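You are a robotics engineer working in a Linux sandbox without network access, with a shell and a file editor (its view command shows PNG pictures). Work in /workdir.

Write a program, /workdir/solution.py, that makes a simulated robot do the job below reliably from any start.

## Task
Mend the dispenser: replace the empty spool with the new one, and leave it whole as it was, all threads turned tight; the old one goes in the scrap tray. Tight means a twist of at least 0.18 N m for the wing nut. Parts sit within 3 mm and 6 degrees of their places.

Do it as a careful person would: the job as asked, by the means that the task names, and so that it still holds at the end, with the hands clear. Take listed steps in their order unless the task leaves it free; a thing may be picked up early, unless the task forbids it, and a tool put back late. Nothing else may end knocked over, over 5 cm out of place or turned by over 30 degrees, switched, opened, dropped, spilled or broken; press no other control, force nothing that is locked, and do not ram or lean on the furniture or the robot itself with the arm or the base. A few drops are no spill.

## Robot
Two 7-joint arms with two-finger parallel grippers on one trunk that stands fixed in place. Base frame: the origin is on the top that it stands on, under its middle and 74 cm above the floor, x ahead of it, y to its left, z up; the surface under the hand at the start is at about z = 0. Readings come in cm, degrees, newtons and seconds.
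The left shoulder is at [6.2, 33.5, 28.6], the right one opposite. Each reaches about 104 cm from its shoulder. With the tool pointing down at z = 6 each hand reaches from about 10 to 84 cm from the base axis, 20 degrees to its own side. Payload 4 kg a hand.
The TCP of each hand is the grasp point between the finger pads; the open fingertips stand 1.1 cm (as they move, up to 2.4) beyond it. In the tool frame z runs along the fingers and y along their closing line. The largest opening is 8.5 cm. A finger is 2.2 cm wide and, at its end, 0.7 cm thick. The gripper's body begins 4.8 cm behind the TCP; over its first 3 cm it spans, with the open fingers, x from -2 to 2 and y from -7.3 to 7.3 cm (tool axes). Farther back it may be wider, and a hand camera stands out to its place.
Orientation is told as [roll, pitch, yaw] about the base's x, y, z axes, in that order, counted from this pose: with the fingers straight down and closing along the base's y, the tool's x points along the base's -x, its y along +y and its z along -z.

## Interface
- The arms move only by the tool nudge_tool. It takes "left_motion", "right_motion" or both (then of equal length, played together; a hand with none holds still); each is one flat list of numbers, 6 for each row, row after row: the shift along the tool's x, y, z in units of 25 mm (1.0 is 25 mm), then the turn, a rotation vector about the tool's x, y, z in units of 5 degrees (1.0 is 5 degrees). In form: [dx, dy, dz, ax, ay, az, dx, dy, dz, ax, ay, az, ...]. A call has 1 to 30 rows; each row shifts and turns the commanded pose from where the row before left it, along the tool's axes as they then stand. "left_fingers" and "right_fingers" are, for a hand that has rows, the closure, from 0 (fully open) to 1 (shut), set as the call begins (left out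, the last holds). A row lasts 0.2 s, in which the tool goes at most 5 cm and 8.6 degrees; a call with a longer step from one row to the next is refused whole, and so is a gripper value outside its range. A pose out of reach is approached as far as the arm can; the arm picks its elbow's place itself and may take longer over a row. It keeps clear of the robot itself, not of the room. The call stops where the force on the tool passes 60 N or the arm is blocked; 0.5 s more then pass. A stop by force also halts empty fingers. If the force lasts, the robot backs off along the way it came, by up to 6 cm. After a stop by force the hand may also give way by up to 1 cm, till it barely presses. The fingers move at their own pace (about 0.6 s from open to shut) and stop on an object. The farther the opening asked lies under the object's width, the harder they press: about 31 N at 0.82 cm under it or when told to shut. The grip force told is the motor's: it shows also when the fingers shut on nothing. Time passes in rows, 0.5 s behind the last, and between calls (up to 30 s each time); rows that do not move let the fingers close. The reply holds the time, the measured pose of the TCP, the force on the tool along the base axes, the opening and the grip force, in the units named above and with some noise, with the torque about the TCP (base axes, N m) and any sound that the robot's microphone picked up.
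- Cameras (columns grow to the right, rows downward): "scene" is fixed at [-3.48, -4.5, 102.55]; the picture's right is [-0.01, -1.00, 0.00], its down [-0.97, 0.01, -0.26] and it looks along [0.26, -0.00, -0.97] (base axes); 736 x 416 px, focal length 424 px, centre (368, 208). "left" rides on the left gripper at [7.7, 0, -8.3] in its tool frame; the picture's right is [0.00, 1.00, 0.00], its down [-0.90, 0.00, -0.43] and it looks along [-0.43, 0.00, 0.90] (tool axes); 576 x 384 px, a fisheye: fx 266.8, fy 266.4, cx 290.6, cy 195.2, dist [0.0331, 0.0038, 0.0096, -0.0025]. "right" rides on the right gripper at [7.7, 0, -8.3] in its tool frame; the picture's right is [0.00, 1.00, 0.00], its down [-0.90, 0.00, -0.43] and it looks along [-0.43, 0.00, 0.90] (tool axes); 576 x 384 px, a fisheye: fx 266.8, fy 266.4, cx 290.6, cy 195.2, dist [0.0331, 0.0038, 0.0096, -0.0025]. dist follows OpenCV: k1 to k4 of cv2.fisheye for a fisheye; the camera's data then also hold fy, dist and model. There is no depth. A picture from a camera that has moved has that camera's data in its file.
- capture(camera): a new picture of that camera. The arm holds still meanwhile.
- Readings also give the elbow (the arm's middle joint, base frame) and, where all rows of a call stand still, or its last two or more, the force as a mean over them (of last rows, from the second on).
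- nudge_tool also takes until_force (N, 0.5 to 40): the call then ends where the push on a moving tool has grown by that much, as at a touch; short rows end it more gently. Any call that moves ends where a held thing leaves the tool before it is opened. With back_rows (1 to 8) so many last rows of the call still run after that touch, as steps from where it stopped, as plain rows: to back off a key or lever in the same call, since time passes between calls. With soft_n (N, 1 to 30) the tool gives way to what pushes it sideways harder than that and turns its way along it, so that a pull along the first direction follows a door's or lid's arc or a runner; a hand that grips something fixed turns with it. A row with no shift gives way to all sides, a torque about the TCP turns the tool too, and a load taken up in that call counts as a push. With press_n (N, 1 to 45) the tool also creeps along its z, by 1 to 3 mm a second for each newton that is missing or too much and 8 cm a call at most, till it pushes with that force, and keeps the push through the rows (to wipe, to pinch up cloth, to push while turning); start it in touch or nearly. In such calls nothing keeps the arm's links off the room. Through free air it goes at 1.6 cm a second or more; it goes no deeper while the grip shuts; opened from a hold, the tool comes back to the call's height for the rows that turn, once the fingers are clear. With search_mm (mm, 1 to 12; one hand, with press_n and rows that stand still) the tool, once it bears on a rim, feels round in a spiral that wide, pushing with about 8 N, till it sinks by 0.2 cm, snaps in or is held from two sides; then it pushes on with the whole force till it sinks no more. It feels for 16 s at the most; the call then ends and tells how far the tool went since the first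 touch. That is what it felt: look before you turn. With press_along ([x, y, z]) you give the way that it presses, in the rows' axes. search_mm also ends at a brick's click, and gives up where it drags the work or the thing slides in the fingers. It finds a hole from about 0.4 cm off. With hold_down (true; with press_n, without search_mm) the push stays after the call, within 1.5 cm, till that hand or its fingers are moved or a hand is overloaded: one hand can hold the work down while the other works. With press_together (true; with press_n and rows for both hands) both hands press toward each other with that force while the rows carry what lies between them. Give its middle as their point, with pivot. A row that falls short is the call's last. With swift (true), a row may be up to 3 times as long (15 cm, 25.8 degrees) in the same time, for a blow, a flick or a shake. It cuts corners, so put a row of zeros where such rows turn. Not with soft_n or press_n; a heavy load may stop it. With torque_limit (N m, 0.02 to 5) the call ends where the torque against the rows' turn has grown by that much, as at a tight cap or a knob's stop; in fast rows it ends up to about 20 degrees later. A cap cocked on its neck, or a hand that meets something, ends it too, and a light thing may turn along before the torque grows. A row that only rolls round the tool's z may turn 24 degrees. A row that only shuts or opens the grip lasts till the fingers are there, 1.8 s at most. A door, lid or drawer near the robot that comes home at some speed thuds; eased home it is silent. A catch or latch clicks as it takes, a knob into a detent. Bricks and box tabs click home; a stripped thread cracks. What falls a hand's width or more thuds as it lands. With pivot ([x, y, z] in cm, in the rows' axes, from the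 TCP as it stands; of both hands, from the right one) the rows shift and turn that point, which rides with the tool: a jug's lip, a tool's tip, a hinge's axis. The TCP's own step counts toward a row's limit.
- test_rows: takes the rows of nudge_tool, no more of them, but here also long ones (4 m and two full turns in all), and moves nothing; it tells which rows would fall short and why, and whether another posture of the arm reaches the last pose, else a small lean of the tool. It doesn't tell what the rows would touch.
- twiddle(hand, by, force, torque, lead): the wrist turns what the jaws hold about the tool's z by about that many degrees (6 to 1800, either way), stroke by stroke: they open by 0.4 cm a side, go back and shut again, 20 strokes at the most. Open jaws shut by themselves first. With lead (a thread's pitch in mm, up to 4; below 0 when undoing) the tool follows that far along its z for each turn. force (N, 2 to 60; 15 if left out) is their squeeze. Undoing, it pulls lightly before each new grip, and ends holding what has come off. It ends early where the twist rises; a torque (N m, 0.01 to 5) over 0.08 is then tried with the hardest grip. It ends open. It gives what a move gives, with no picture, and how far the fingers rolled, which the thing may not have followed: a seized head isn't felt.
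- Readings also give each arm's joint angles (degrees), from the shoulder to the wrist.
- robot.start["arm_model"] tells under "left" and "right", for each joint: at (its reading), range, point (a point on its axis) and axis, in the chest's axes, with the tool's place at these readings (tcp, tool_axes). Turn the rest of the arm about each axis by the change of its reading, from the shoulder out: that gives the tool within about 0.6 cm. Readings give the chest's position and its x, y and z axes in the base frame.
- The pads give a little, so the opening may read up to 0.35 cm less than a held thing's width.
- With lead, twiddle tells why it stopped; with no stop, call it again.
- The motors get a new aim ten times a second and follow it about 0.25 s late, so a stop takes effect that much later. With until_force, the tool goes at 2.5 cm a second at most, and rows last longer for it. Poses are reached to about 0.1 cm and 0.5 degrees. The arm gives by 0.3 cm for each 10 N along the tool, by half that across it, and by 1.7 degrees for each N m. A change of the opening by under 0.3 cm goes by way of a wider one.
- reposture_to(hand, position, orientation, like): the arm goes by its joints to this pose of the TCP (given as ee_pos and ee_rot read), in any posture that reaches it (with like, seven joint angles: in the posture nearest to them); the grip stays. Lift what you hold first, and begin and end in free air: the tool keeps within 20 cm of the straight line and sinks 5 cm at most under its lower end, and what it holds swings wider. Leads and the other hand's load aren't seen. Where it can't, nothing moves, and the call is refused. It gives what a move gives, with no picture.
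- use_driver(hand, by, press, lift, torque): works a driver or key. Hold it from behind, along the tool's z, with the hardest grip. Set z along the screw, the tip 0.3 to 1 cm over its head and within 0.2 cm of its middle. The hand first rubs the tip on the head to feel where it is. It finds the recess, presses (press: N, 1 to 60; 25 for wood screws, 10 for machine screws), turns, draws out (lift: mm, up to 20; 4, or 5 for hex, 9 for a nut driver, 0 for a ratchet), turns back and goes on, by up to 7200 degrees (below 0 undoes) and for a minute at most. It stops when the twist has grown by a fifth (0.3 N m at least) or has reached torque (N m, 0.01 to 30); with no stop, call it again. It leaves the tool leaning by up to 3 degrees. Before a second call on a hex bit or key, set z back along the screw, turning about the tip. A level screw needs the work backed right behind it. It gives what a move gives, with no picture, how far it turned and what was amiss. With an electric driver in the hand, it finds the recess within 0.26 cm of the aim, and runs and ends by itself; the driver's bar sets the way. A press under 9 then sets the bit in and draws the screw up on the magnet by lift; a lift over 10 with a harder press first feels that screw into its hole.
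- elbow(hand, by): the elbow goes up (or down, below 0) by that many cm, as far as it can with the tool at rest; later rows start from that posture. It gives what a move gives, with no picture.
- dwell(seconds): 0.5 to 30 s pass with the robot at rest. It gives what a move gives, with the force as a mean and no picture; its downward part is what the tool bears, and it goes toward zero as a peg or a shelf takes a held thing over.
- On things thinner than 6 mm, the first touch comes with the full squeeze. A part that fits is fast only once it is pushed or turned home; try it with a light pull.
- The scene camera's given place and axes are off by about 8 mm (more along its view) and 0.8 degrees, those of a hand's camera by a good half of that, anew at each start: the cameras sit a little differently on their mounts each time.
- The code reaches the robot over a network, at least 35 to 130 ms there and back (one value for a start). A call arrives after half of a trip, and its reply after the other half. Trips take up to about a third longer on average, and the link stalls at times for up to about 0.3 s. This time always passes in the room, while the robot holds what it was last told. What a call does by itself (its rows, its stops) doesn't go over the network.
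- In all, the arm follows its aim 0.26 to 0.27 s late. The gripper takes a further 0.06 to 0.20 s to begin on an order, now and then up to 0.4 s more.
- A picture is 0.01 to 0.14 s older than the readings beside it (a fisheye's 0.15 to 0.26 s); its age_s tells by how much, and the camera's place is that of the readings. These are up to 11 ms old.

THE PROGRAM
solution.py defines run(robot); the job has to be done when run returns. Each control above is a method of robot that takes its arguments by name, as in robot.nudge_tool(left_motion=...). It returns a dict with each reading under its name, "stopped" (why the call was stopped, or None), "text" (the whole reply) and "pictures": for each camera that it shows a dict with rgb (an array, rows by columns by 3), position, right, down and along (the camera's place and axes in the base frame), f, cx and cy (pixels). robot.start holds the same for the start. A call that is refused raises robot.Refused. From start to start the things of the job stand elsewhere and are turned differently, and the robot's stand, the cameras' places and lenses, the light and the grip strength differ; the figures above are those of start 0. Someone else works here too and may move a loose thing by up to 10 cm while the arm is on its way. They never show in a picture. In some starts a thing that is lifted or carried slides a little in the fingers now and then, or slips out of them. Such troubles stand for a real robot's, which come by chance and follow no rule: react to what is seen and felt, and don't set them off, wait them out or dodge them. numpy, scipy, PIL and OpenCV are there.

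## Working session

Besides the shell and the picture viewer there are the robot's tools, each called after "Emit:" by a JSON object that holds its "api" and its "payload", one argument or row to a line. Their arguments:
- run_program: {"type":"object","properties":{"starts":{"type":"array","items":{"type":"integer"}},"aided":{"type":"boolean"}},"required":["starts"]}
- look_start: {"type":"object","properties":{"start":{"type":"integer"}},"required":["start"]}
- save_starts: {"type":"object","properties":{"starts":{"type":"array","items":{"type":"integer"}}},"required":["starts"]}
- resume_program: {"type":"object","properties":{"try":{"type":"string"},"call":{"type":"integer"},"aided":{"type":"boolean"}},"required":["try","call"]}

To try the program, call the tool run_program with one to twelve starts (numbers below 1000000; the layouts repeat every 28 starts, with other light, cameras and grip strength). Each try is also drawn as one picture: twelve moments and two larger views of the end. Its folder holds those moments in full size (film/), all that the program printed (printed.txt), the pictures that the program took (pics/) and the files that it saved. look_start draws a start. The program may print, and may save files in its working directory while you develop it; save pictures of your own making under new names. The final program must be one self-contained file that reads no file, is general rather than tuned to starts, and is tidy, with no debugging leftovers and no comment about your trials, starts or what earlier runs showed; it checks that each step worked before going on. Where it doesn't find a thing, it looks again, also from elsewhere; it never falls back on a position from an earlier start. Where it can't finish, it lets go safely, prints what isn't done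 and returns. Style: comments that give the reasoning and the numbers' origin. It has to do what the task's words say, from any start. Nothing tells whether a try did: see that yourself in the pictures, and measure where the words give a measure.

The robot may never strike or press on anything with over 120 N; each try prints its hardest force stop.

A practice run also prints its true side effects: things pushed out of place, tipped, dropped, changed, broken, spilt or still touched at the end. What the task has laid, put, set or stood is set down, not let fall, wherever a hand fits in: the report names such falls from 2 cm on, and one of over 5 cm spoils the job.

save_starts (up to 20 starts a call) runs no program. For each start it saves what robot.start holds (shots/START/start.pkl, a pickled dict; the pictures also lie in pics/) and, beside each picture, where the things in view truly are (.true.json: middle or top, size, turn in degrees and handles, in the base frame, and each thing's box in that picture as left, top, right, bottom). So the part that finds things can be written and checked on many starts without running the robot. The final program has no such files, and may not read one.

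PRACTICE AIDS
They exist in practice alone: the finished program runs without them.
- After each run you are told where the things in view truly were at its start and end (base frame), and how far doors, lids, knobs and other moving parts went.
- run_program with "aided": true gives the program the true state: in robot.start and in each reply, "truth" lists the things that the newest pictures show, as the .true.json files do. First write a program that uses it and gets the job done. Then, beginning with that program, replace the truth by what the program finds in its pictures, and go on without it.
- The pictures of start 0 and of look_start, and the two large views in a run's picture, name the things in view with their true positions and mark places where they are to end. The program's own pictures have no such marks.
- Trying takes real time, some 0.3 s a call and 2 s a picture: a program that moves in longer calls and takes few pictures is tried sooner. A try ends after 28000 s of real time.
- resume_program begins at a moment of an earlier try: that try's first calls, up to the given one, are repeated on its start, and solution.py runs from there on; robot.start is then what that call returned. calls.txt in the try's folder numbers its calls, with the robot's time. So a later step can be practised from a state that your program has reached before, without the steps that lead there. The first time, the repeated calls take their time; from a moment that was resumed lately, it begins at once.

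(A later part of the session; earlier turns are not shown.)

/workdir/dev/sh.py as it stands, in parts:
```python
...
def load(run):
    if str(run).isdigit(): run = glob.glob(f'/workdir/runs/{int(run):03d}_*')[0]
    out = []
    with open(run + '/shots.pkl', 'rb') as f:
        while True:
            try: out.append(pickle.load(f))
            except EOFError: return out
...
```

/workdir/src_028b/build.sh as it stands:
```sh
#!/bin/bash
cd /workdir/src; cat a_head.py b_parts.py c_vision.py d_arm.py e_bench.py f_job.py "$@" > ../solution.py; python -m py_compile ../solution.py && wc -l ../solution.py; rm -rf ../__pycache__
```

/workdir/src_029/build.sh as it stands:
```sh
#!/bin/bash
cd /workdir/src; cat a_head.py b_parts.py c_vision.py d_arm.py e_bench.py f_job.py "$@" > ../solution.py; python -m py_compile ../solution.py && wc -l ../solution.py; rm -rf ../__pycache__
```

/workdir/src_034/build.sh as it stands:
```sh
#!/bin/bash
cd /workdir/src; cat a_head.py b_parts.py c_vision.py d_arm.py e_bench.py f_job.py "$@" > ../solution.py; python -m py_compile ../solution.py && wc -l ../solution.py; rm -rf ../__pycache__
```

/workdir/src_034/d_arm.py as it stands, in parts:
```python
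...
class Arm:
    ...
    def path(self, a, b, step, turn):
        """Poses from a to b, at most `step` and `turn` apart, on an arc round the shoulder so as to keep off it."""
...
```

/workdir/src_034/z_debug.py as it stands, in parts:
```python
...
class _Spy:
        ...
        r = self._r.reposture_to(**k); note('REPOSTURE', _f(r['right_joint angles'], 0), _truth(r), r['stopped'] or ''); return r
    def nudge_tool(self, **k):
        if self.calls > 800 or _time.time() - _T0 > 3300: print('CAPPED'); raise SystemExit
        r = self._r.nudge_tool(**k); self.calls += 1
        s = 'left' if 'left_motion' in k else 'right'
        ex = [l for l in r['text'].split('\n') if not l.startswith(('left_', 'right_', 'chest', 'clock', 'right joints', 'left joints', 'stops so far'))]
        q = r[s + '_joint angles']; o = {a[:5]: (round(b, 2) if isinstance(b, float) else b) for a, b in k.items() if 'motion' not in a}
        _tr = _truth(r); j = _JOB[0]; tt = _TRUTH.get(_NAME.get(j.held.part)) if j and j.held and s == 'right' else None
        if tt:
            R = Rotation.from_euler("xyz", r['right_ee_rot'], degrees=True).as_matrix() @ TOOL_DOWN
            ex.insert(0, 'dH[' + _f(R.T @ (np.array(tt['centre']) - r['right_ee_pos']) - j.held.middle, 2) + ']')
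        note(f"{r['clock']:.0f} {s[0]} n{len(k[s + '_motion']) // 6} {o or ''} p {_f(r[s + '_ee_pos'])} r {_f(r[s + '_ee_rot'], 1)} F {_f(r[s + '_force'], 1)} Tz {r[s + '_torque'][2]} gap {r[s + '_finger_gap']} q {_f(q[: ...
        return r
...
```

Emit:
{"api": "run_program", "payload": {
  "starts": [292,293,294,295,296,297,298,299]
}}

```text
start 292: the program ran to its end; ended at 606 s after 273 calls; force stops 0; side effects: none; picture: runs/035_start292/film.png
truly, at the start (base frame, cm): dispenser foot middle [34.4, -14.0, 4.9], turned -86.0 degrees; spool middle [20.9, -19.5, 2.9], turned -90.0 degrees; brake disc middle [34.4, -14.0, 8.5], turned -86.0 degrees; wing nut middle [34.4, -14.0, 10.2], turned -86.0 degrees; empty spool middle [34.4, -14.0, 5.0], turned -86.0 degrees; scrap tray top [33.5, 12.0, 0.4], turned -90.0 degrees; leaflet middle [56.3, -14.6, 13.3], turned -85.0 degrees; scrap tray middle [33.5, 12.0, 1.3], turned -90.0 degrees
truly, at the end (base frame, cm): dispenser foot middle [34.5, -14.0, 4.9], turned -86.0 degrees; spool middle [34.5, -14.0, 5.0], turned -99.0 degrees; brake disc middle [34.4, -14.0, 8.5], turned -85.0 degrees; wing nut middle [34.5, -14.0, 10.2], turned -35.0 degrees; empty spool middle [33.8, 12.3, 3.3], turned -55.0 degrees; scrap tray top [33.5, 12.0, 0.4], turned -90.0 degrees; leaflet middle [56.3, -14.6, 13.3], turned -85.0 degrees; case lid middle [46.5, 53.0, 2.5], turned -88.0 degrees; sample case middle [30.5, 53.0, 1.1], turned -90.0 degrees; scrap tray middle [33.5, 12.0, 1.3], turned -90.0 degrees; two-hole stopper middle [39.5, 36.5, 0.7], turned -55.0 degrees; ball stopper middle [26.5, 36.0, 1.1], turned -90.0 degrees; strap buckle middle [33.0, 29.5, 0.7], turned -30.0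 degrees; wheel stopper middle [26.5, 69.5, 0.7], turned 60.0 degrees; stock carton middle [65.5, 55.0, 5.0], turned -93.0 degrees
Trying again with the new spool: stopped in row 4 (right hand): the force on the tool changed by as much as was asked; the commanded pose now lies on the row's line, as far along as the tool got.
The wing nut holds at least 0.36 N m.
The dispenser is mended.

start 293: the program ran to its end; ended at 595 s after 265 calls; force stops 0; side effects: none; picture: runs/035_start293/film.png
truly, at the start (base frame, cm): dispenser foot middle [22.1, -56.0, 4.9], turned -100.0 degrees; spool middle [24.6, -76.0, 2.9], turned 52.0 degrees; brake disc middle [22.1, -56.0, 8.5], turned -100.0 degrees; wing nut middle [22.1, -56.0, 10.2], turned -100.0 degrees; empty spool middle [22.1, -56.0, 5.0], turned -100.0 degrees; scrap tray top [28.5, -33.0, 0.4], turned -90.0 degrees; case lid middle [41.5, 8.0, 2.5], turned -88.0 degrees; stock carton middle [60.5, 10.0, 5.0], turned -93.0 degrees; two-hole stopper middle [34.5, -8.5, 0.7], turned -55.0 degrees; sample case middle [25.5, 8.0, 1.1], turned -90.0 degrees; strap buckle middle [28.0, -15.5, 0.7], turned -30.0 degrees; ball stopper middle [21.5, -9.0, 1.1], turned -90.0 degrees
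truly, at the end (base frame, cm): dispenser foot middle [22.1, -56.1, 4.9], turned -100.0 degrees; spool middle [22.1, -56.1, 5.0], turned 62.0 degrees; brake disc middle [22.0, -56.0, 8.5], turned -95.0 degrees; wing nut middle [22.1, -56.1, 10.2], turned -128.0 degrees; empty spool middle [28.6, -32.8, 3.3], turned -43.0 degrees; scrap tray top [28.5, -33.0, 0.4], turned -90.0 degrees; sample case middle [25.5, 8.0, 1.1], turned -90.0 degrees; scrap tray middle [28.5, -33.0, 1.3], turned -90.0 degrees; case lid middle [41.5, 8.0, 2.5], turned -88.0 degrees; leaflet middle [51.7, -40.7, 13.3], turned -100.0 degrees; ball stopper middle [21.5, -9.0, 1.1], turned -90.0 degrees; two-hole stopper middle [34.5, -8.5, 0.7], turned -55.0 degrees; wheel stopper middle [21.5, 24.5, 0.7], turned 60.0 degrees; strap buckle middle [28.0, -15.5, 0.7], turned -30.0 degrees
The wing nut holds at least 0.47 N m.
The dispenser is mended.

start 294: the program ran to its end; ended at 570 s after 252 calls; force stops 0; side effects: none; picture: runs/035_start294/film.png
truly, at the start (base frame, cm): dispenser foot middle [20.8, -53.7, 4.9], turned -95.0 degrees; spool middle [25.6, -69.4, 2.9], turned -106.0 degrees; brake disc middle [20.8, -53.7, 8.5], turned -95.0 degrees; wing nut middle [20.8, -53.7, 10.2], turned -95.0 degrees; empty spool middle [20.8, -53.7, 5.0], turned -95.0 degrees; scrap tray top [33.5, -33.0, 0.4], turned -90.0 degrees; case lid middle [46.5, 8.0, 2.5], turned -88.0 degrees; stock carton middle [65.5, 10.0, 5.0], turned -93.0 degrees; two-hole stopper middle [39.5, -8.5, 0.7], turned -55.0 degrees; strap buckle middle [33.0, -15.5, 0.7], turned -30.0 degrees; sample case middle [30.5, 8.0, 1.1], turned -90.0 degrees; ball stopper middle [26.5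, -9.0, 1.1], turned -90.0 degrees; leaflet middle [56.2, -42.9, 13.3], turned -103.0 degrees; scrap tray middle [33.5, -33.0, 1.3], turned -90.0 degrees
truly, at the end (base frame, cm): dispenser foot middle [20.8, -53.7, 4.9], turned -95.0 degrees; spool middle [20.7, -53.7, 5.0], turned -99.0 degrees; brake disc middle [20.8, -53.6, 8.5], turned -93.0 degrees; wing nut middle [20.8, -53.7, 10.2], turned -122.0 degrees; empty spool middle [33.7, -32.6, 3.3], turned -39.0 degrees; scrap tray top [33.5, -33.0, 0.4], turned -90.0 degrees; sample case middle [30.5, 8.0, 1.1], turned -90.0 degrees; scrap tray middle [33.5, -33.0, 1.3], turned -90.0 degrees; ball stopper middle [26.5, -9.0, 1.1], turned -90.0 degrees; case lid middle [46.5, 8.0, 2.5], turned -88.0 degrees; two-hole stopper middle [39.5, -8.5, 0.7], turned -55.0 degrees; wheel stopper middle [26.5, 24.5, 0.7], turned 60.0 degrees; leaflet middle [56.2, -42.9, 13.3], turned -103.0 degrees; strap buckle middle [33.0, -15.5, 0.7], turned -30.0 degrees
The wing nut holds at least 0.35 N m.
The dispenser is mended.

start 295: the program ran to its end; ended at 617 s after 292 calls; force stops 0; side effects: none; picture: runs/035_start295/film.png
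truly, at the start (base frame, cm): dispenser foot middle [22.7, -47.5, 4.9], turned -132.0 degrees; spool middle [13.4, -63.2, 2.9], turned -151.0 degrees; brake disc middle [22.7, -47.5, 8.5], turned -132.0 degrees; wing nut middle [22.7, -47.5, 10.2], turned -132.0 degrees; empty spool middle [22.7, -47.5, 5.0], turned -132.0 degrees; scrap tray top [23.5, -28.0, 0.4], turned -90.0 degrees; leaflet middle [49.3, -45.8, 13.3], turned -96.0 degrees; stock carton middle [55.5, 15.0, 5.0], turned -93.0 degrees; two-hole stopper middle [29.5, -3.5, 0.7], turned -55.0 degrees; case lid middle [36.5, 13.0, 2.5], turned -88.0 degrees; strap buckle middle [23.0, -10.5, 0.7], turned -30.0 degrees
truly, at the end (base frame, cm): dispenser foot middle [22.8, -47.3, 4.9], turned -133.0 degrees; spool middle [22.8, -47.4, 5.0], turned -116.0 degrees; brake disc middle [22.8, -47.3, 8.5], turned -123.0 degrees; wing nut middle [22.8, -47.3, 10.2], turned -110.0 degrees; empty spool middle [23.5, -28.0, 3.3], turned -75.0 degrees; scrap tray top [23.5, -28.0, 0.4], turned -90.0 degrees; leaflet middle [49.3, -45.8, 13.3], turned -96.0 degrees; scrap tray middle [23.5, -28.0, 1.3], turned -90.0 degrees; case lid middle [36.5, 13.0, 2.5], turned -88.0 degrees; sample case middle [20.5, 13.0, 1.1], turned -90.0 degrees; two-hole stopper middle [29.5, -3.5, 0.7], turned -55.0 degrees; stock carton middle [55.5, 15.0, 5.0], turned -93.0 degrees; ball stopper middle [16.5, -4.0, 1.1], turned -90.0 degrees; strap buckle middle [23.0, -10.5, 0.7], turned -30.0 degrees; wheel stopper middle [16.5, 29.5, 0.7], turned 60.0 degrees
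Trying again with the empty spool: a place is out of reach.
Trying again with the empty spool: a place is out of reach.
Trying again with the empty spool: a place is out of reach.
The wing nut holds at least 0.37 N m.
The dispenser is mended.

start 296: the program ran to its end; ended at 436 s after 247 calls; force stops 0; side effects: none; picture: runs/035_start296/film.png
truly, at the start (base frame, cm): dispenser foot middle [23.7, -48.8, 4.9], turned -158.0 degrees; spool middle [37.8, -66.4, 2.9], turned -75.0 degrees; brake disc middle [23.7, -48.8, 8.5], turned -158.0 degrees; wing nut middle [23.7, -48.8, 10.2], turned -158.0 degrees; empty spool middle [23.7, -48.8, 5.0], turned -158.0 degrees; scrap tray top [33.5, -28.0, 0.4], turned -90.0 degrees; leaflet middle [55.0, -54.3, 13.3], turned -82.0 degrees; two-hole stopper middle [39.5, -3.5, 0.7], turned -55.0 degrees; case lid middle [46.5, 13.0, 2.5], turned -88.0 degrees; strap buckle middle [33.0, -10.5, 0.7], turned -30.0 degrees; stock carton middle [65.5, 15.0, 5.0], turned -93.0 degrees; ball stopper middle [26.5, -4.0, 1.1], turned -90.0 degrees; scrap tray middle [33.5, -28.0, 1.3], turned -90.0 degrees; sample case middle [30.5, 13.0, 1.1], turned -90.0 degrees
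truly, at the end (base frame, cm): dispenser foot middle [23.7, -48.8, 4.9], turned -158.0 degrees; spool middle [37.8, -66.4, 2.9], turned -75.0 degrees; brake disc middle [23.6, -64.9, 0.6], turned -177.0 degrees; wing nut middle [13.3, -61.1, 1.1], turned -76.0 degrees; empty spool middle [14.9, -72.8, 2.9], turned 174.0 degrees; scrap tray top [33.5, -28.0, 0.4], turned -90.0 degrees; two-hole stopper middle [39.5, -3.5, 0.7], turned -55.0 degrees; case lid middle [46.5, 13.0, 2.5], turned -88.0 degrees; strap buckle middle [33.0, -10.5, 0.7], turned -30.0 degrees; stock carton middle [65.5, 15.0, 5.0], turned -93.0 degrees; ball stopper middle [26.5, -4.0, 1.1], turned -90.0 degrees
Trying again with the empty spool: a place is out of reach.
Trying again with the empty spool: a place is out of reach.
Trying again with the empty spool: a place is out of reach.
Trying again with the empty spool: a place is out of reach.
Trying again with the empty spool: a place is out of reach.
Trying again with the empty spool: a place is out of reach.
Trying again with the empty spool: a place is out of reach.
Trying again with the empty spool: a place is out of reach.
Trying again with the empty spool: a place is out of reach.
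Trying again with the empty spool: a place is out of reach.
Trying again with the empty spool: a place is out of reach.
Trying again with the empty spool: a place is out of reach.
Stopped: the empty spool could not be brought to its place. Not done: put the empty spool in the scrap tray; put the new spool on; put the brake disc back; screw the wing nut on and tighten it

start 297: the program ran to its end; ended at 558 s after 255 calls; force stops 0; side effects: none; picture: runs/035_start297/film.png
truly, at the start (base frame, cm): dispenser foot middle [23.6, -5.1, 4.9], turned -78.0 degrees; spool middle [26.3, -20.6, 2.9], turned 9.0 degrees; brake disc middle [23.6, -5.1, 8.5], turned -78.0 degrees; wing nut middle [23.6, -5.1, 10.2], turned -78.0 degrees; empty spool middle [23.6, -5.1, 5.0], turned -78.0 degrees; scrap tray top [33.5, 12.0, 0.4], turned -90.0 degrees; scrap tray middle [33.5, 12.0, 1.3], turned -90.0 degrees; leaflet middle [60.7, 2.0, 13.3], turned -92.0 degrees; strap buckle middle [33.0, 29.5, 0.7], turned -30.0 degrees; two-hole stopper middle [39.5, 36.5, 0.7], turned -55.0 degrees; ball stopper middle [26.5, 36.0, 1.1], turned -90.0 degrees
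truly, at the end (base frame, cm): dispenser foot middle [23.6, -5.1, 4.9], turned -78.0 degrees; spool middle [23.5, -5.1, 5.0], turned 34.0 degrees; brake disc middle [23.6, -5.1, 8.5], turned -83.0 degrees; wing nut middle [23.6, -5.1, 10.2], turned -10.0 degrees; empty spool middle [33.7, 12.3, 3.3], turned -77.0 degrees; scrap tray top [33.5, 12.0, 0.4], turned -90.0 degrees; scrap tray middle [33.5, 12.0, 1.3], turned -90.0 degrees; case lid middle [46.5, 53.0, 2.5], turned -88.0 degrees; sample case middle [30.5, 53.0, 1.1], turned -90.0 degrees; two-hole stopper middle [39.5, 36.5, 0.7], turned -55.0 degrees; ball stopper middle [26.5, 36.0, 1.1], turned -90.0 degrees; strap buckle middle [33.0, 29.5, 0.7], turned -30.0 degrees; leaflet middle [60.7, 2.0, 13.3], turned -92.0 degrees; wheel stopper middle [26.5, 69.5, 0.7], turned 60.0 degrees; stock carton middle [65.5, 55.0, 5.0], turned -93.0 degrees
The wing nut holds at least 0.37 N m.
The dispenser is mended.

start 298: the program ran to its end; ended at 576 s after 272 calls; force stops 0; side effects: none; picture: runs/035_start298/film.png
truly, at the start (base frame, cm): dispenser foot middle [24.7, -46.6, 4.9], turned -127.0 degrees; spool middle [25.1, -65.1, 2.9], turned 7.0 degrees; brake disc middle [24.7, -46.6, 8.5], turned -127.0 degrees; wing nut middle [24.7, -46.6, 10.2], turned -127.0 degrees; empty spool middle [24.7, -46.6, 5.0], turned -127.0 degrees; scrap tray top [28.5, -23.0, 0.4], turned -90.0 degrees; leaflet middle [53.9, -54.1, 13.3], turned -94.0 degrees; two-hole stopper middle [34.5, 1.5, 0.7], turned -55.0 degrees; stock carton middle [60.5, 20.0, 5.0], turned -93.0 degrees; case lid middle [41.5, 18.0, 2.5], turned -88.0 degrees; strap buckle middle [28.0, -5.5, 0.7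], turned -30.0 degrees; scrap tray middle [28.5, -23.0, 1.3], turned -90.0 degrees; ball stopper middle [21.5, 1.0, 1.1], turned -90.0 degrees
truly, at the end (base frame, cm): dispenser foot middle [24.8, -46.6, 4.9], turned -127.0 degrees; spool middle [24.7, -46.6, 5.0], turned 31.0 degrees; brake disc middle [24.7, -46.6, 8.5], turned -127.0 degrees; wing nut middle [24.8, -46.6, 10.2], turned -103.0 degrees; empty spool middle [28.8, -23.2, 3.3], turned -68.0 degrees; scrap tray top [28.5, -23.0, 0.4], turned -90.0 degrees; case lid middle [41.5, 18.0, 2.5], turned -88.0 degrees; leaflet middle [53.9, -54.1, 13.3], turned -94.0 degrees; scrap tray middle [28.5, -23.0, 1.3], turned -90.0 degrees; sample case middle [25.5, 18.0, 1.1], turned -90.0 degrees; two-hole stopper middle [34.5, 1.5, 0.7], turned -55.0 degrees; stock carton middle [60.5, 20.0, 5.0], turned -93.0 degrees; ball stopper middle [21.5, 1.0, 1.1], turned -90.0 degrees; strap buckle middle [28.0, -5.5, 0.7], turned -30.0 degrees; wheel stopper middle [21.5, 34.5, 0.7], turned 60.0 degrees
The wing nut holds at least 0.37 N m.
The dispenser is mended.

start 299: the program ran to its end; ended at 575 s after 266 calls; force stops 0; side effects: none; picture: runs/035_start299/film.png
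truly, at the start (base frame, cm): dispenser foot middle [23.7, -5.2, 4.9], turned -67.0 degrees; spool middle [34.8, -20.0, 2.9], turned 156.0 degrees; brake disc middle [23.7, -5.2, 8.5], turned -67.0 degrees; wing nut middle [23.7, -5.2, 10.2], turned -67.0 degrees; empty spool middle [23.7, -5.2, 5.0], turned -67.0 degrees; scrap tray top [33.5, 12.0, 0.4], turned -90.0 degrees; leaflet middle [52.9, -21.7, 13.3], turned -96.0 degrees; scrap tray middle [33.5, 12.0, 1.3], turned -90.0 degrees; strap buckle middle [33.0, 29.5, 0.7], turned -30.0 degrees; two-hole stopper middle [39.5, 36.5, 0.7], turned -55.0 degrees
truly, at the end (base frame, cm): dispenser foot middle [23.7, -5.2, 4.9], turned -74.0 degrees; spool middle [23.7, -5.2, 5.0], turned -177.0 degrees; brake disc middle [23.7, -5.2, 8.5], turned -57.0 degrees; wing nut middle [23.7, -5.2, 10.2], turned -22.0 degrees; empty spool middle [33.9, 12.1, 3.3], turned -65.0 degrees; scrap tray top [33.5, 12.0, 0.4], turned -90.0 degrees; scrap tray middle [33.5, 12.0, 1.3], turned -90.0 degrees; case lid middle [46.5, 53.0, 2.5], turned -88.0 degrees; sample case middle [30.5, 53.0, 1.1], turned -90.0 degrees; leaflet middle [52.9, -21.7, 13.3], turned -96.0 degrees; two-hole stopper middle [39.5, 36.5, 0.7], turned -55.0 degrees; ball stopper middle [26.5, 36.0, 1.1], turned -90.0 degrees; strap buckle middle [33.0, 29.5, 0.7], turned -30.0 degrees; stock carton middle [65.5, 55.0, 5.0], turned -93.0 degrees
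The wing nut holds at least 0.35 N m.
The dispenser is mended.
```

View /workdir/runs/035_start296/film.png

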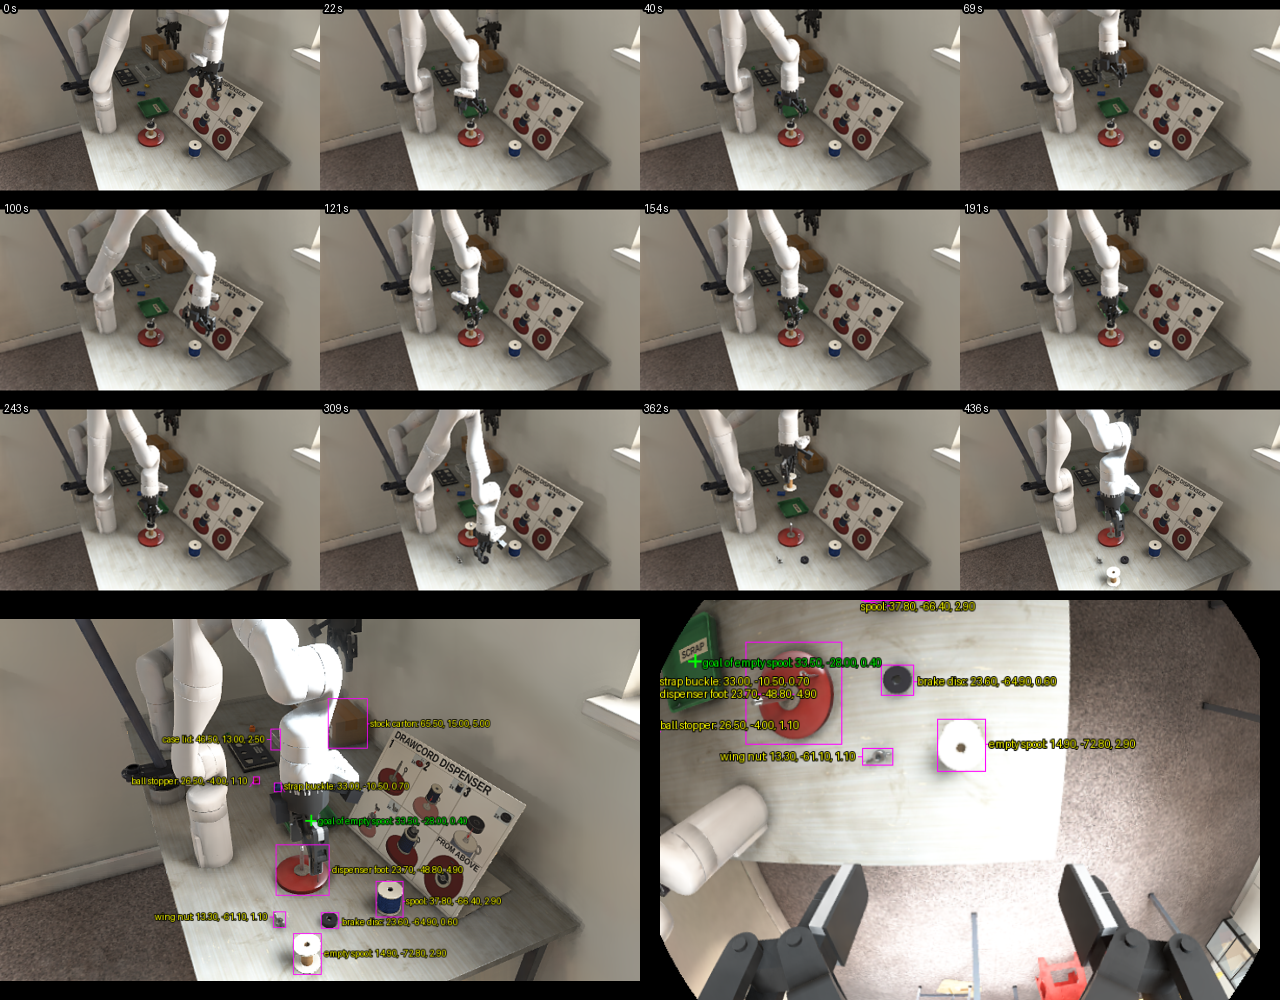

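```bash
cd /workdir; ls runs/035_start296/pics | tail -12; sed -n '135,175p' runs/035_start296/calls.txt | tr '\n' ';' | sed 's/nudge_tool/n/g'; python - <<'EOF'
import json,glob
for f in sorted(glob.glob('/workdir/runs/035_start296/pics/*right*.json'))[-8:]:
    d=json.load(open(f)); print(f[-16:], {k:[round(x,1) for x in d[k]] for k in ('position','along') if k in d})
EOF
src/build.sh z_debug.py
```

```text
245_right.json
245_right.png
250_right.json
250_right.png
255_right.json
255_right.png
279_right.json
279_right.png
282_right.json
282_right.png
284_right.json
284_right.png
135 271.6 s test_rows;136 275.5 s n;137 278.0 s n;138 279.7 s n;139 281.8 s n;140 282.8 s n;141 282.9 s capture;142 285.2 s test_rows;143 288.1 s n;144 288.3 s capture;145 289.2 s n;146 292.3 s n;147 293.9 s n;148 296.0 s n;149 298.9 s test_rows;150 302.9 s n;151 305.5 s n;152 307.1 s n;153 308.8 s n;154 309.8 s n;155 309.9 s capture;156 311.7 s test_rows;157 314.6 s n;158 314.8 s capture;159 315.8 s n;160 319.6 s n;161 321.3 s n;162 325.6 s n;163 326.5 s n;164 326.6 s capture;165 329.1 s test_rows;166 330.0 s n;167 331.8 s n;168 332.7 s n;169 332.9 s capture;170 335.5 s test_rows;171 336.3 s n;172 338.2 s n;173 339.1 s n;174 339.2 s capture;175 341.4 s test_rows;s/234_right.json {'position': [29.4, -53.9, 46.3], 'along': [-0.3, 0.3, -0.9]}
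s/239_right.json {'position': [29.4, -53.9, 49.2], 'along': [-0.3, 0.3, -0.9]}
s/245_right.json {'position': [29.3, -53.9, 52.3], 'along': [-0.3, 0.3, -0.9]}
s/250_right.json {'position': [29.3, -53.9, 55.4], 'along': [-0.3, 0.3, -0.9]}
s/255_right.json {'position': [29.4, -53.8, 58.3], 'along': [-0.3, 0.3, -0.9]}
s/279_right.json {'position': [8.2, -76.7, 22.8], 'along': [0.4, 0.2, -0.9]}
s/282_right.json {'position': [16.6, -80.7, 22.7], 'along': [-0.1, 0.4, -0.9]}
s/284_right.json {'position': [22.6, -73.5, 22.8], 'along': [-0.4, 0.0, -0.9]}
1568 ../solution.py
```

Emit:
{"api": "run_program", "payload": {
  "starts": [296,295],
  "aided": true
}}

```text
start 296: the program ran to its end; ended at 124 s after 75 calls; force stops 0; side effects: none; picture: runs/036_start296/film.png
truly, at the start (base frame, cm): dispenser foot middle [23.7, -48.8, 4.9], turned -158.0 degrees; spool middle [37.8, -66.4, 2.9], turned -75.0 degrees; brake disc middle [23.7, -48.8, 8.5], turned -158.0 degrees; wing nut middle [23.7, -48.8, 10.2], turned -158.0 degrees; empty spool middle [23.7, -48.8, 5.0], turned -158.0 degrees; scrap tray top [33.5, -28.0, 0.4], turned -90.0 degrees; leaflet middle [55.0, -54.3, 13.3], turned -82.0 degrees; two-hole stopper middle [39.5, -3.5, 0.7], turned -55.0 degrees; case lid middle [46.5, 13.0, 2.5], turned -88.0 degrees; strap buckle middle [33.0, -10.5, 0.7], turned -30.0 degrees; stock carton middle [65.5, 15.0, 5.0], turned -93.0 degrees; ball stopper middle [26.5, -4.0, 1.1], turned -90.0 degrees; scrap tray middle [33.5, -28.0, 1.3], turned -90.0 degrees; sample case middle [30.5, 13.0, 1.1], turned -90.0 degrees
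truly, at the end (base frame, cm): dispenser foot middle [23.7, -48.8, 4.9], turned -158.0 degrees; spool middle [37.8, -66.4, 2.9], turned -75.0 degrees; brake disc middle [23.7, -48.8, 8.5], turned -158.0 degrees; wing nut middle [23.7, -48.8, 10.2], turned -158.0 degrees; empty spool middle [23.7, -48.8, 5.0], turned -158.0 degrees; scrap tray top [33.5, -28.0, 0.4], turned -90.0 degrees; leaflet middle [55.0, -54.3, 13.3], turned -82.0 degrees; two-hole stopper middle [39.5, -3.5, 0.7], turned -55.0 degrees; case lid middle [46.5, 13.0, 2.5], turned -88.0 degrees; strap buckle middle [33.0, -10.5, 0.7], turned -30.0 degrees; stock carton middle [65.5, 15.0, 5.0], turned -93.0 degrees; ball stopper middle [26.5, -4.0, 1.1], turned -90.0 degrees
Stopped: the scrap tray is nowhere to be seen. Not done: find the dispenser, the new spool and the scrap tray; take the wing nut off; take the brake disc off; put the empty spool in the scrap tray; put the new spool on; put the brake disc back; screw the wing nut on and tighten it

start 295: the program ran to its end; ended at 573 s after 270 calls; force stops 0; side effects: none; picture: runs/036_start295/film.png
truly, at the start (base frame, cm): dispenser foot middle [22.7, -47.5, 4.9], turned -132.0 degrees; spool middle [13.4, -63.2, 2.9], turned -151.0 degrees; brake disc middle [22.7, -47.5, 8.5], turned -132.0 degrees; wing nut middle [22.7, -47.5, 10.2], turned -132.0 degrees; empty spool middle [22.7, -47.5, 5.0], turned -132.0 degrees; scrap tray top [23.5, -28.0, 0.4], turned -90.0 degrees; leaflet middle [49.3, -45.8, 13.3], turned -96.0 degrees; stock carton middle [55.5, 15.0, 5.0], turned -93.0 degrees; two-hole stopper middle [29.5, -3.5, 0.7], turned -55.0 degrees; case lid middle [36.5, 13.0, 2.5],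 turned -88.0 degrees; strap buckle middle [23.0, -10.5, 0.7], turned -30.0 degrees
truly, at the end (base frame, cm): dispenser foot middle [22.6, -47.5, 4.9], turned -131.0 degrees; spool middle [22.7, -47.5, 5.0], turned -114.0 degrees; brake disc middle [22.6, -47.6, 8.5], turned -132.0 degrees; wing nut middle [22.6, -47.5, 10.2], turned -108.0 degrees; empty spool middle [23.8, -27.7, 3.3], turned -74.0 degrees; scrap tray top [23.5, -28.0, 0.4], turned -90.0 degrees; leaflet middle [49.3, -45.8, 13.3], turned -96.0 degrees; scrap tray middle [23.5, -28.0, 1.3], turned -90.0 degrees; case lid middle [36.5, 13.0, 2.5], turned -88.0 degrees; sample case middle [20.5, 13.0, 1.1], turned -90.0 degrees; two-hole stopper middle [29.5, -3.5, 0.7], turned -55.0 degrees; stock carton middle [55.5, 15.0, 5.0], turned -93.0 degrees; ball stopper middle [16.5, -4.0, 1.1], turned -90.0 degrees; strap buckle middle [23.0, -10.5, 0.7], turned -30.0 degrees; wheel stopper middle [16.5, 29.5, 0.7], turned 60.0 degrees
Trying again with the empty spool: a place is out of reach.
Trying again with the empty spool: a place is out of reach.
Trying again with the empty spool: a place is out of reach.
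The wing nut holds at least 0.36 N m.
The dispenser is mended.
```

```bash
cd /workdir && grep -v ' [rl] n[0-9]' runs/036_start296/log.txt | cut -c1-210 | sed -n '1,60p' | grep -v '^ *pic'; echo ======; f=runs/036_start295/log.txt; n=$(grep -n '> scrap' $f | head -1 | cut -d: -f1); sed -n "$((n-2)),$((n+30))p" $f | cut -c1-330 | sed 's/ F [-0-9. ]* Tz [-0-9.]*//; s/dH\[[^]]*\]//' | grep -v '^ *pic\|^ *fit'
```

```text
> survey
 < candidates (vs) dispenser [34.0 -33.0 38.0] 60 = (<dispenser 22.80 -47.80 5.10 h0 l0 err -0.90 1.00 tz 4.9 ty -158.0 tt 0>, <dispenser 22.80 -47.80 5.10 h0 l0 err -0.90 1.00 tz 4.9 ty -158.0 tt 0>) [0.4s]
  fit (v1, v2, v3) 0.86<dispenser 23.65 -48.83 0.75 h0 l0 err -0.05 -0.03 tz 4.9 ty -158.0 tt 0> share 0.58 
  fit (v1, v2, v3) 0.76<dispenser 23.68 -48.84 5.10 h0 l0 err -0.02 -0.04 tz 4.9 ty -158.0 tt 0> share 0.58 
 < calibrate (v1, v2, v3) [23.6 -48.8 0.0] = (23.68, -48.84) [0.2s]
  fit (v1, v2, v3, v4) 0.84<dispenser 23.67 -48.84 0.75 h0 l0 err -0.03 -0.04 tz 4.9 ty -158.0 tt 0> share 0.58 
  fit (v1, v2, v3, v4) 0.76<dispenser 23.69 -48.84 5.10 h0 l0 err -0.01 -0.04 tz 4.9 ty -158.0 tt 0> share 0.58 
 < calibrate (v1, v2, v3, v4) (23.68, -48.84) = (23.69, -48.84) [0.4s]
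 > find scrap tray [23.7 -48.8 0.0] (((v1, v2, v3), [23.7 -48.8 0.0], 42), ((vs), [34.0 -33.0 38.0], 60))
  < candidates (v1, v2, v3) scrap tray [23.7 -48.8 0.0] 42 = (<scrap tray 32.89 -28.04 1.25 h0 l0 err -0.61 -0.04 tz 1.3 ty -90.0 tt 0>, <scrap tray 33.21 -28.00 1.25 h0 l0 err -0.29 0.00 tz 1.3 ty -90.0 tt 0>,
  > inspect <scrap tray 32.89 -28.04 1.25 h0 l0 err -0.61 -0.04 tz 1.3 ty -90.0 tt 0>
   fit (v7, v8, v9) 0.10<scrap tray 25.55 -36.03 1.25 h-1 l0 err -7.95 -8.03 tz 1.3 ty -90.0 tt 0> share 0.03 
   fit (v7, v8, v9) 0.10<scrap tray 25.55 -36.03 1.25 h-1 l0 err -7.95 -8.03 tz 1.3 ty -90.0 tt 0> share 0.03 
   fit (v7, v8, v9) 0.04<scrap tray 26.67 -36.52 1.25 h81 l0 err -6.83 -8.52 tz 1.3 ty -90.0 tt 0> share 0.03 
  > inspect <scrap tray 40.49 -28.04 1.25 h0 l0 err 6.99 -0.04 tz 1.3 ty -90.0 tt 0>
  > inspect <scrap tray 26.54 -28.00 1.25 h0 l0 err -6.96 0.00 tz 1.3 ty -90.0 tt 0>
   fit (v13, v14, v15) 0.10<scrap tray 25.95 -35.70 1.25 h3 l0 err -7.55 -7.70 tz 1.3 ty -90.0 tt 0> share 0.03 
   fit (v13, v14, v15) 0.10<scrap tray 25.95 -35.70 1.25 h3 l0 err -7.55 -7.70 tz 1.3 ty -90.0 tt 0> share 0.03 
   fit (v13, v14, v15) 0.10<scrap tray 25.95 -35.70 1.25 h3 l0 err -7.55 -7.70 tz 1.3 ty -90.0 tt 0> share 0.03 
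  < candidates (vs) scrap tray [34.0 -33.0 38.0] 60 = (<scrap tray 32.63 -26.54 1.25 h0 l0 err -0.87 1.46 tz 1.3 ty -90.0 tt 0>, <scrap tray 31.20 -26.54 1.25 h0 l0 err -2.30 1.46 tz 1.3 ty -90.0 tt 0>, <scrap 
  > inspect <scrap tray 32.17 -31.17 1.25 h0 l0 err -1.33 -3.17 tz 1.3 ty -90.0 tt 0>
   fit (v16, v17, v18) 0.13<scrap tray 27.65 -35.59 1.25 h-2 l0 err -5.85 -7.59 tz 1.3 ty -90.0 tt 0> share 0.04 
   fit (v16, v17, v18) 0.13<scrap tray 27.65 -35.59 1.25 h-2 l0 err -5.85 -7.59 tz 1.3 ty -90.0 tt 0> share 0.04 
   fit (v16, v17, v18) 0.13<scrap tray 27.65 -35.59 1.25 h-2 l0 err -5.85 -7.59 tz 1.3 ty -90.0 tt 0> share 0.04 
  < candidates (v19, v20) scrap tray [23.7 -48.8 18.0] 24.00 = (<scrap tray 32.89 -28.38 1.25 h0 l0 err -0.61 -0.38 tz 1.3 ty -90.0 tt 0>, <scrap tray 33.03 -28.18 1.25 h0 l0 err -0.47 -0.18 tz 1.3 ty -90.0 tt 
  < candidates (v21, v22) scrap tray [23.7 -48.8 32.0] 38.00 = (<scrap tray 33.21 -28.00 1.25 h0 l0 err -0.29 0.00 tz 1.3 ty -90.0 tt 0>, <scrap tray 32.89 -28.04 1.25 h0 l0 err -0.61 -0.04 tz 1.3 ty -90.0 tt 0
  < candidates (v23, v24) scrap tray [47.7 -48.8 24.0] 30.00 = (<scrap tray 33.56 -28.04 1.25 h0 l0 err 0.06 -0.04 tz 1.3 ty -90.0 tt 0>, <scrap tray 33.83 -27.91 1.25 h0 l0 err 0.33 0.09 tz 1.3 ty -90.0 tt 0>,
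  < candidates (v25, v26) scrap tray [35.7 -28.1 24.0] 30.00 = (<scrap tray 33.66 -28.35 1.25 h0 l0 err 0.16 -0.35 tz 1.3 ty -90.0 tt 0>, <scrap tray 33.66 -28.35 1.25 h0 l0 err 0.16 -0.35 tz 1.3 ty -90.0 tt 0>
  < candidates (v27, v28) scrap tray [-0.3 -48.8 24.0] 30.00 = (<scrap tray 26.89 -34.04 1.25 h30 l0 err -6.61 -6.04 tz 1.3 ty -90.0 tt 0>) [0.3s]
  > inspect <scrap tray 26.89 -34.04 1.25 h30 l0 err -6.61 -6.04 tz 1.3 ty -90.0 tt 0>
======
  261 r n3 {'right': 1.0} p 22.85 -47.59 8.19 r 0.1 -16.1 139.2 gap 5.55 q -33 10 -6 7 el 21 -44 67 E(22.7 -47.5 5.0 y-132 t0)
  266 r n18 {'until': 8} p 22.84 -47.46 17.21 r 0.1 -16.1 139.2 gap 5.55 q -31 12 -2 3 el 14 -38 70 E(22.7 -47.4 14.0 y-132 t0) 
 > scrap
  266 l n9  p 53.50 -7.64 36.47 r -0.2 -0.3 0.0 gap 8.54 q 41 4 -4 140 el 33 11 52  left hand out of reach, approached as far as the arm can: row 1 (row 1: joint 6 at its end (1 is at the shoulder); short by 1.6 cm and 0.0 degrees)
  < recheck v18 <scrap tray 23.05 -28.24 1.25 h1 l0 err -0.45 -0.24 tz 1.3 ty -90.0 tt 0> = <scrap tray 23.41 -28.13 1.25 h1 l0 err -0.09 -0.13 tz 1.3 ty -90.0 tt 0>
  > set_down [23.4 -28.1 0.4]
   < choose generator = (P[23.6 -28.1 6.5 y-164 t16], None) [2.1s]
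   269 l n9  p 53.38 -7.56 36.72 r -0.3 -0.3 0.0 gap 8.54 q 41 4 -4 140 el 33 11 52  left hand out of reach, approached as far as the arm can: row 1 (row 1: joint 6 at its end (1 is at the shoulder); short by 1.3 cm and 0.0 degrees)
  ! set_down OutOfReach('a place is out of reach')
 ! scrap OutOfReach('a place is out of reach')
 > recover empty spool
  271 r n6 {'until': 8} p 22.83 -47.51 20.17 r 0.1 -16.1 139.2 gap 5.55 q -30 12 -1 2 el 11 -37 70 E(22.7 -47.4 17.0 y-132 t0) 
 > scrap
  272 l n9  p 53.37 -7.55 36.96 r -0.4 -0.5 0.0 gap 8.54 q 41 4 -4 140 el 33 11 53  left hand out of reach, approached as far as the arm can: row 1 (row 1: joint 6 at its end (1 is at the shoulder); short by 1.0 cm and 0.0 degrees)
  < recheck v19 <scrap tray 23.41 -28.13 1.25 h1 l0 err -0.09 -0.13 tz 1.3 ty -90.0 tt 0> = <scrap tray 23.44 -28.07 1.25 h1 l0 err -0.06 -0.07 tz 1.3 ty -90.0 tt 0>
  > set_down [23.4 -28.1 0.4]
   < choose generator = (P[23.6 -28.0 6.5 y-164 t16], None) [1.9s]
   275 l n9  p 53.27 -7.47 37.16 r -0.4 -0.5 0.0 gap 8.54 q 41 4 -4 140 el 33 11 53  left hand out of reach, approached as far as the arm can: row 1 (row 1: joint 6 at its end (1 is at the shoulder); short by 0.9 cm and 0.0 degrees)
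  ! set_down OutOfReach('a place is out of reach')
 ! scrap OutOfReach('a place is out of reach')
 > recover empty spool
  277 r n6 {'until': 8} p 22.92 -47.56 23.11 r -0.2 -16.4 139.3 gap 5.55 q -30 12 -1 2 el 10 -36 70 E(22.8 -47.4 19.9 y-132 t0) 
 > scrap
  277 l n9  p 53.20 -7.42 37.42 r -0.3 -1.0 0.0 gap 8.54 q 41 4 -3 140 el 32 12 53  left hand out of reach, approached as far as the arm can: row 1 (row 1: joint 6 at its end (1 is at the shoulder); short by 0.6 cm and 0.0 degrees)
  < recheck v20 <scrap tray 23.44 -28.07 1.25 h1 l0 err -0.06 -0.07 tz 1.3 ty -90.0 tt 0> = <scrap tray 23.45 -28.06 1.25 h1 l0 err -0.05 -0.06 tz 1.3 ty -90.0 tt 0>
  > set_down [23.4 -28.1 0.4]
   < choose generator = (P[23.6 -28.0 6.5 y-164 t16], None) [1.9s]
```

```bash
cd /workdir && grep -c ' l n.*out of reach' runs/036_start296/log.txt; grep ' l n' runs/036_start296/log.txt | head -2 | cut -c1-300;  sed -n '/> inspect/,$p' runs/036_start296/log.txt | head -8 | cut -c1-120; python - <<'EOF'
import pickle,glob,numpy as np,re
R=[]
for f in glob.glob('/workdir/shots/*/start.pkl'):
    s=pickle.load(open(f,'rb')); row=[int(f.split('/')[-2])]
    for side in('left','right'):
        p=np.array(s[side+'_ee_pos']); sh=np.array(s['arm_model'][side]['point'][0]); q=s[side+'_joint angles']
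        row+=[*p,np.hypot(*(p-sh)[:2]),q[5],*s[side+'_ee_rot']]
    R.append(row)
R=np.array(R); np.set_printoptions(precision=1,suppress=True,linewidth=200); print(len(R)); print('start | L x y z r q6 rot | R x y z r q6 rot'); print(R.min(0)); print(R.max(0))
print(s['arm_model']['left']['range'])
EOF
grep -h ' l n' runs/032_*/log.txt runs/028_*/log.txt runs/024_*/log.txt | grep -c 'out of reach'
```

```text
17
   33 l n11  p 53.51 -8.89 34.85 r -0.1 -0.1 0.0 F 0.6 0.1 0.5 Tz -0.04 gap 8.52 q 41 -1 1 139 el 33 10 52  left hand out of reach, approached as far as the arm can: row 3 (row 3: joint 6 at its end (1 is at the shoulder); short by 3.1 cm and 0.0 degrees)
   34 l n9  p 53.51 -8.85 34.93 r -0.1 -0.1 0.0 F 0.7 -0.4 -0.4 Tz -0.01 gap 8.52 q 41 -1 1 139 el 33 10 51  left hand out of reach, approached as far as the arm can: row 1 (row 1: joint 6 at its end (1 is at the shoulder); short by 3.0 cm and 0.0 degrees)
  > inspect <scrap tray 32.89 -28.04 1.25 h0 l0 err -0.61 -0.04 tz 1.3 ty -90.0 tt 0>
   33 l n11  p 53.51 -8.89 34.85 r -0.1 -0.1 0.0 F 0.6 0.1 0.5 Tz -0.04 gap 8.52 q 41 -1 1 139 el 33 10 52  left hand ou
   pic 7 
   34 l n9  p 53.51 -8.85 34.93 r -0.1 -0.1 0.0 F 0.7 -0.4 -0.4 Tz -0.01 gap 8.52 q 41 -1 1 139 el 33 10 51  left hand o
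   pic 8 
   35 l n9  p 53.52 -8.85 35.10 r -0.1 -0.2 0.0 F -0.5 -0.5 -0.7 Tz -0.03 gap 8.52 q 41 -1 1 139 el 33 10 50  left hand 
   pic 9 
   fit (v7, v8, v9) 0.10<scrap tray 25.55 -36.03 1.25 h-1 l0 err -7.95 -8.03 tz 1.3 ty -90.0 tt 0> share 0.03 
40
start | L x y z r q6 rot | R x y z r q6 rot
[  0.   36.3  -7.7  27.5  33.8  73.   -0.1  -0.1  -0.1   6.7 -78.2  27.5  29.5  73.4   0.   -0.1  -0.1]
[ 39.   54.4  31.3  38.4  60.7 103.3   0.    0.1   0.1  50.5 -13.8  38.2  47.6  91.5   0.1   0.    0.1]
[[-175.0, 175.0], [-126.0, 126.0], [-175.0, 175.0], [2.0, 145.0], [-175.0, 175.0], [-117.0, 117.0], [-175.0, 175.0]]
0
```

Emit:
{"api": "save_starts", "payload": {
  "starts": [295,296,500,501,502,503,504,505,506,507,508,509,510,511,512,513,514,515,516,517]
}}

```text
shots/295: start.pkl, pics/000_scene.true.json, pics/000_right.true.json, pics/000_left.true.json
shots/296: start.pkl, pics/000_scene.true.json, pics/000_right.true.json, pics/000_left.true.json
shots/500: start.pkl, pics/000_scene.true.json, pics/000_right.true.json, pics/000_left.true.json
shots/501: start.pkl, pics/000_scene.true.json, pics/000_right.true.json, pics/000_left.true.json
shots/502: start.pkl, pics/000_scene.true.json, pics/000_right.true.json, pics/000_left.true.json
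shots/503: start.pkl, pics/000_scene.true.json, pics/000_right.true.json, pics/000_left.true.json
shots/504: start.pkl, pics/000_scene.true.json, pics/000_right.true.json, pics/000_left.true.json
shots/505: start.pkl, pics/000_scene.true.json, pics/000_right.true.json, pics/000_left.true.json
shots/506: start.pkl, pics/000_scene.true.json, pics/000_right.true.json, pics/000_left.true.json
shots/507: start.pkl, pics/000_scene.true.json, pics/000_right.true.json, pics/000_left.true.json
shots/508: start.pkl, pics/000_scene.true.json, pics/000_right.true.json, pics/000_left.true.json
shots/509: start.pkl, pics/000_scene.true.json, pics/000_right.true.json, pics/000_left.true.json
shots/510: start.pkl, pics/000_scene.true.json, pics/000_right.true.json, pics/000_left.true.json
shots/511: start.pkl, pics/000_scene.true.json, pics/000_right.true.json, pics/000_left.true.json
shots/512: start.pkl, pics/000_scene.true.json, pics/000_right.true.json, pics/000_left.true.json
shots/513: start.pkl, pics/000_scene.true.json, pics/000_right.true.json, pics/000_left.true.json
shots/514: start.pkl, pics/000_scene.true.json, pics/000_right.true.json, pics/000_left.true.json
shots/515: start.pkl, pics/000_scene.true.json, pics/000_right.true.json, pics/000_left.true.json
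shots/516: start.pkl, pics/000_scene.true.json, pics/000_right.true.json, pics/000_left.true.json
shots/517: start.pkl, pics/000_scene.true.json, pics/000_right.true.json, pics/000_left.true.json
```

```bash
cd /workdir && cat > dev/st.py <<'EOF'
import pickle,glob,numpy as np,json,sys
sys.path.insert(0,'/workdir/dev')
R=[]
for f in glob.glob('/workdir/shots/*/start.pkl'):
    s=pickle.load(open(f,'rb')); n=int(f.split('/')[-2]); row=[n,n%28]
    for side in('left','right'):
        p=np.array(s[side+'_ee_pos']); sh=np.array(s['arm_model'][side]['point'][0]); q=s[side+'_joint angles']
        row+=[*p,np.hypot(*(p-sh)[:2]),q[5],q[6]]
    row.append(np.hypot(*(np.array(s['left_ee_pos'])-s['right_ee_pos'])[:2]))
    R.append(row)
R=np.array(R); np.set_printoptions(precision=0,suppress=True,linewidth=200)
print('start lay | L x y z r q6 q7 | R x y z r q6 q7 | apart'); print(R.min(0)); print(R.max(0))
print(R[np.argsort(-R[:,5])][:8]); print(R[np.argsort(-R[:,11])][:3]); print(R[np.argsort(R[:,14])][:3]); print(R[np.argsort(R[:,4])][:4])
print({tuple(np.round(pickle.load(open(f,'rb'))['arm_model']['right']['point'][0],1))+(round(pickle.load(open(f,'rb'))['chest position'][2],1),) for f in glob.glob('/workdir/shots/*/start.pkl')}.__len__())
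EOF
python dev/st.py
```

```text
start lay | L x y z r q6 q7 | R x y z r q6 q7 | apart
[   0.    0.   33.   -9.   27.   32.   73.  121.    7.  -78.   27.   30.   73. -156.   30.]
[517.  27.  54.  31.  38.  63. 103. 165.  50. -14.  38.  48. 102. 153.  78.]
[[ 296.   16.   54.   -9.   28.   63.   96.  138.   44.  -61.   30.   48.   79. -134.   53.]
 [ 295.   15.   54.   -8.   30.   63.   99.  141.   45.  -61.   29.   47.   77. -137.   54.]
 [ 503.   27.   54.   -6.   30.   62.   96.  138.   36.  -46.   35.   32.   81. -156.   44.]
 [ 502.   26.   54.   -4.   30.   61.   95.  139.   40.  -61.   29.   44.   75. -136.   58.]
 [  20.   20.   54.   -4.   28.   61.   90.  144.   39.  -49.   30.   37.   73. -146.   48.]
 [  21.   21.   54.   -3.   29.   60.   91.  137.   41.  -47.   37.   38.   88. -146.   46.]
 [ 514.   10.   54.   -2.   29.   60.   90.  140.   43.  -62.   28.   47.   74. -137.   61.]
 [ 515.   11.   54.   -1.   32.   59.   95.  144.   46.  -52.   36.   45.   88. -141.   52.]]
[[ 296.   16.   54.   -9.   28.   63.   96.  138.   44.  -61.   30.   48.   79. -134.   53.]
 [   5.    5.   46.   -6.   38.   56.  103.  136.   21.  -78.   28.   48.   76.  -99.   76.]
 [ 295.   15.   54.   -8.   30.   63.   99.  141.   45.  -61.   29.   47.   77. -137.   54.]]
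[[ 25.  25.  45.   8.  37.  47.  91. 141.  32. -19.  38.  30.  87. 153.  30.]
 [508.   4.  33.  17.  38.  32.  86. 150.  44. -14.  29.  42.  74. 140.  33.]
 [ 35.   7.  54.   2.  28.  57.  88. 133.  44. -32.  31.  38.  87. 139.  35.]]
[[  32.    4.   45.   30.   27.   39.   73.  154.   44.  -14.   30.   42.   76.  142.   44.]
 [  35.    7.   54.    2.   28.   57.   88.  133.   44.  -32.   31.   38.   87.  139.   35.]
 [  20.   20.   54.   -4.   28.   61.   90.  144.   39.  -49.   30.   37.   73. -146.   48.]
 [ 296.   16.   54.   -9.   28.   63.   96.  138.   44.  -61.   30.   48.   79. -134.   53.]]
1
```

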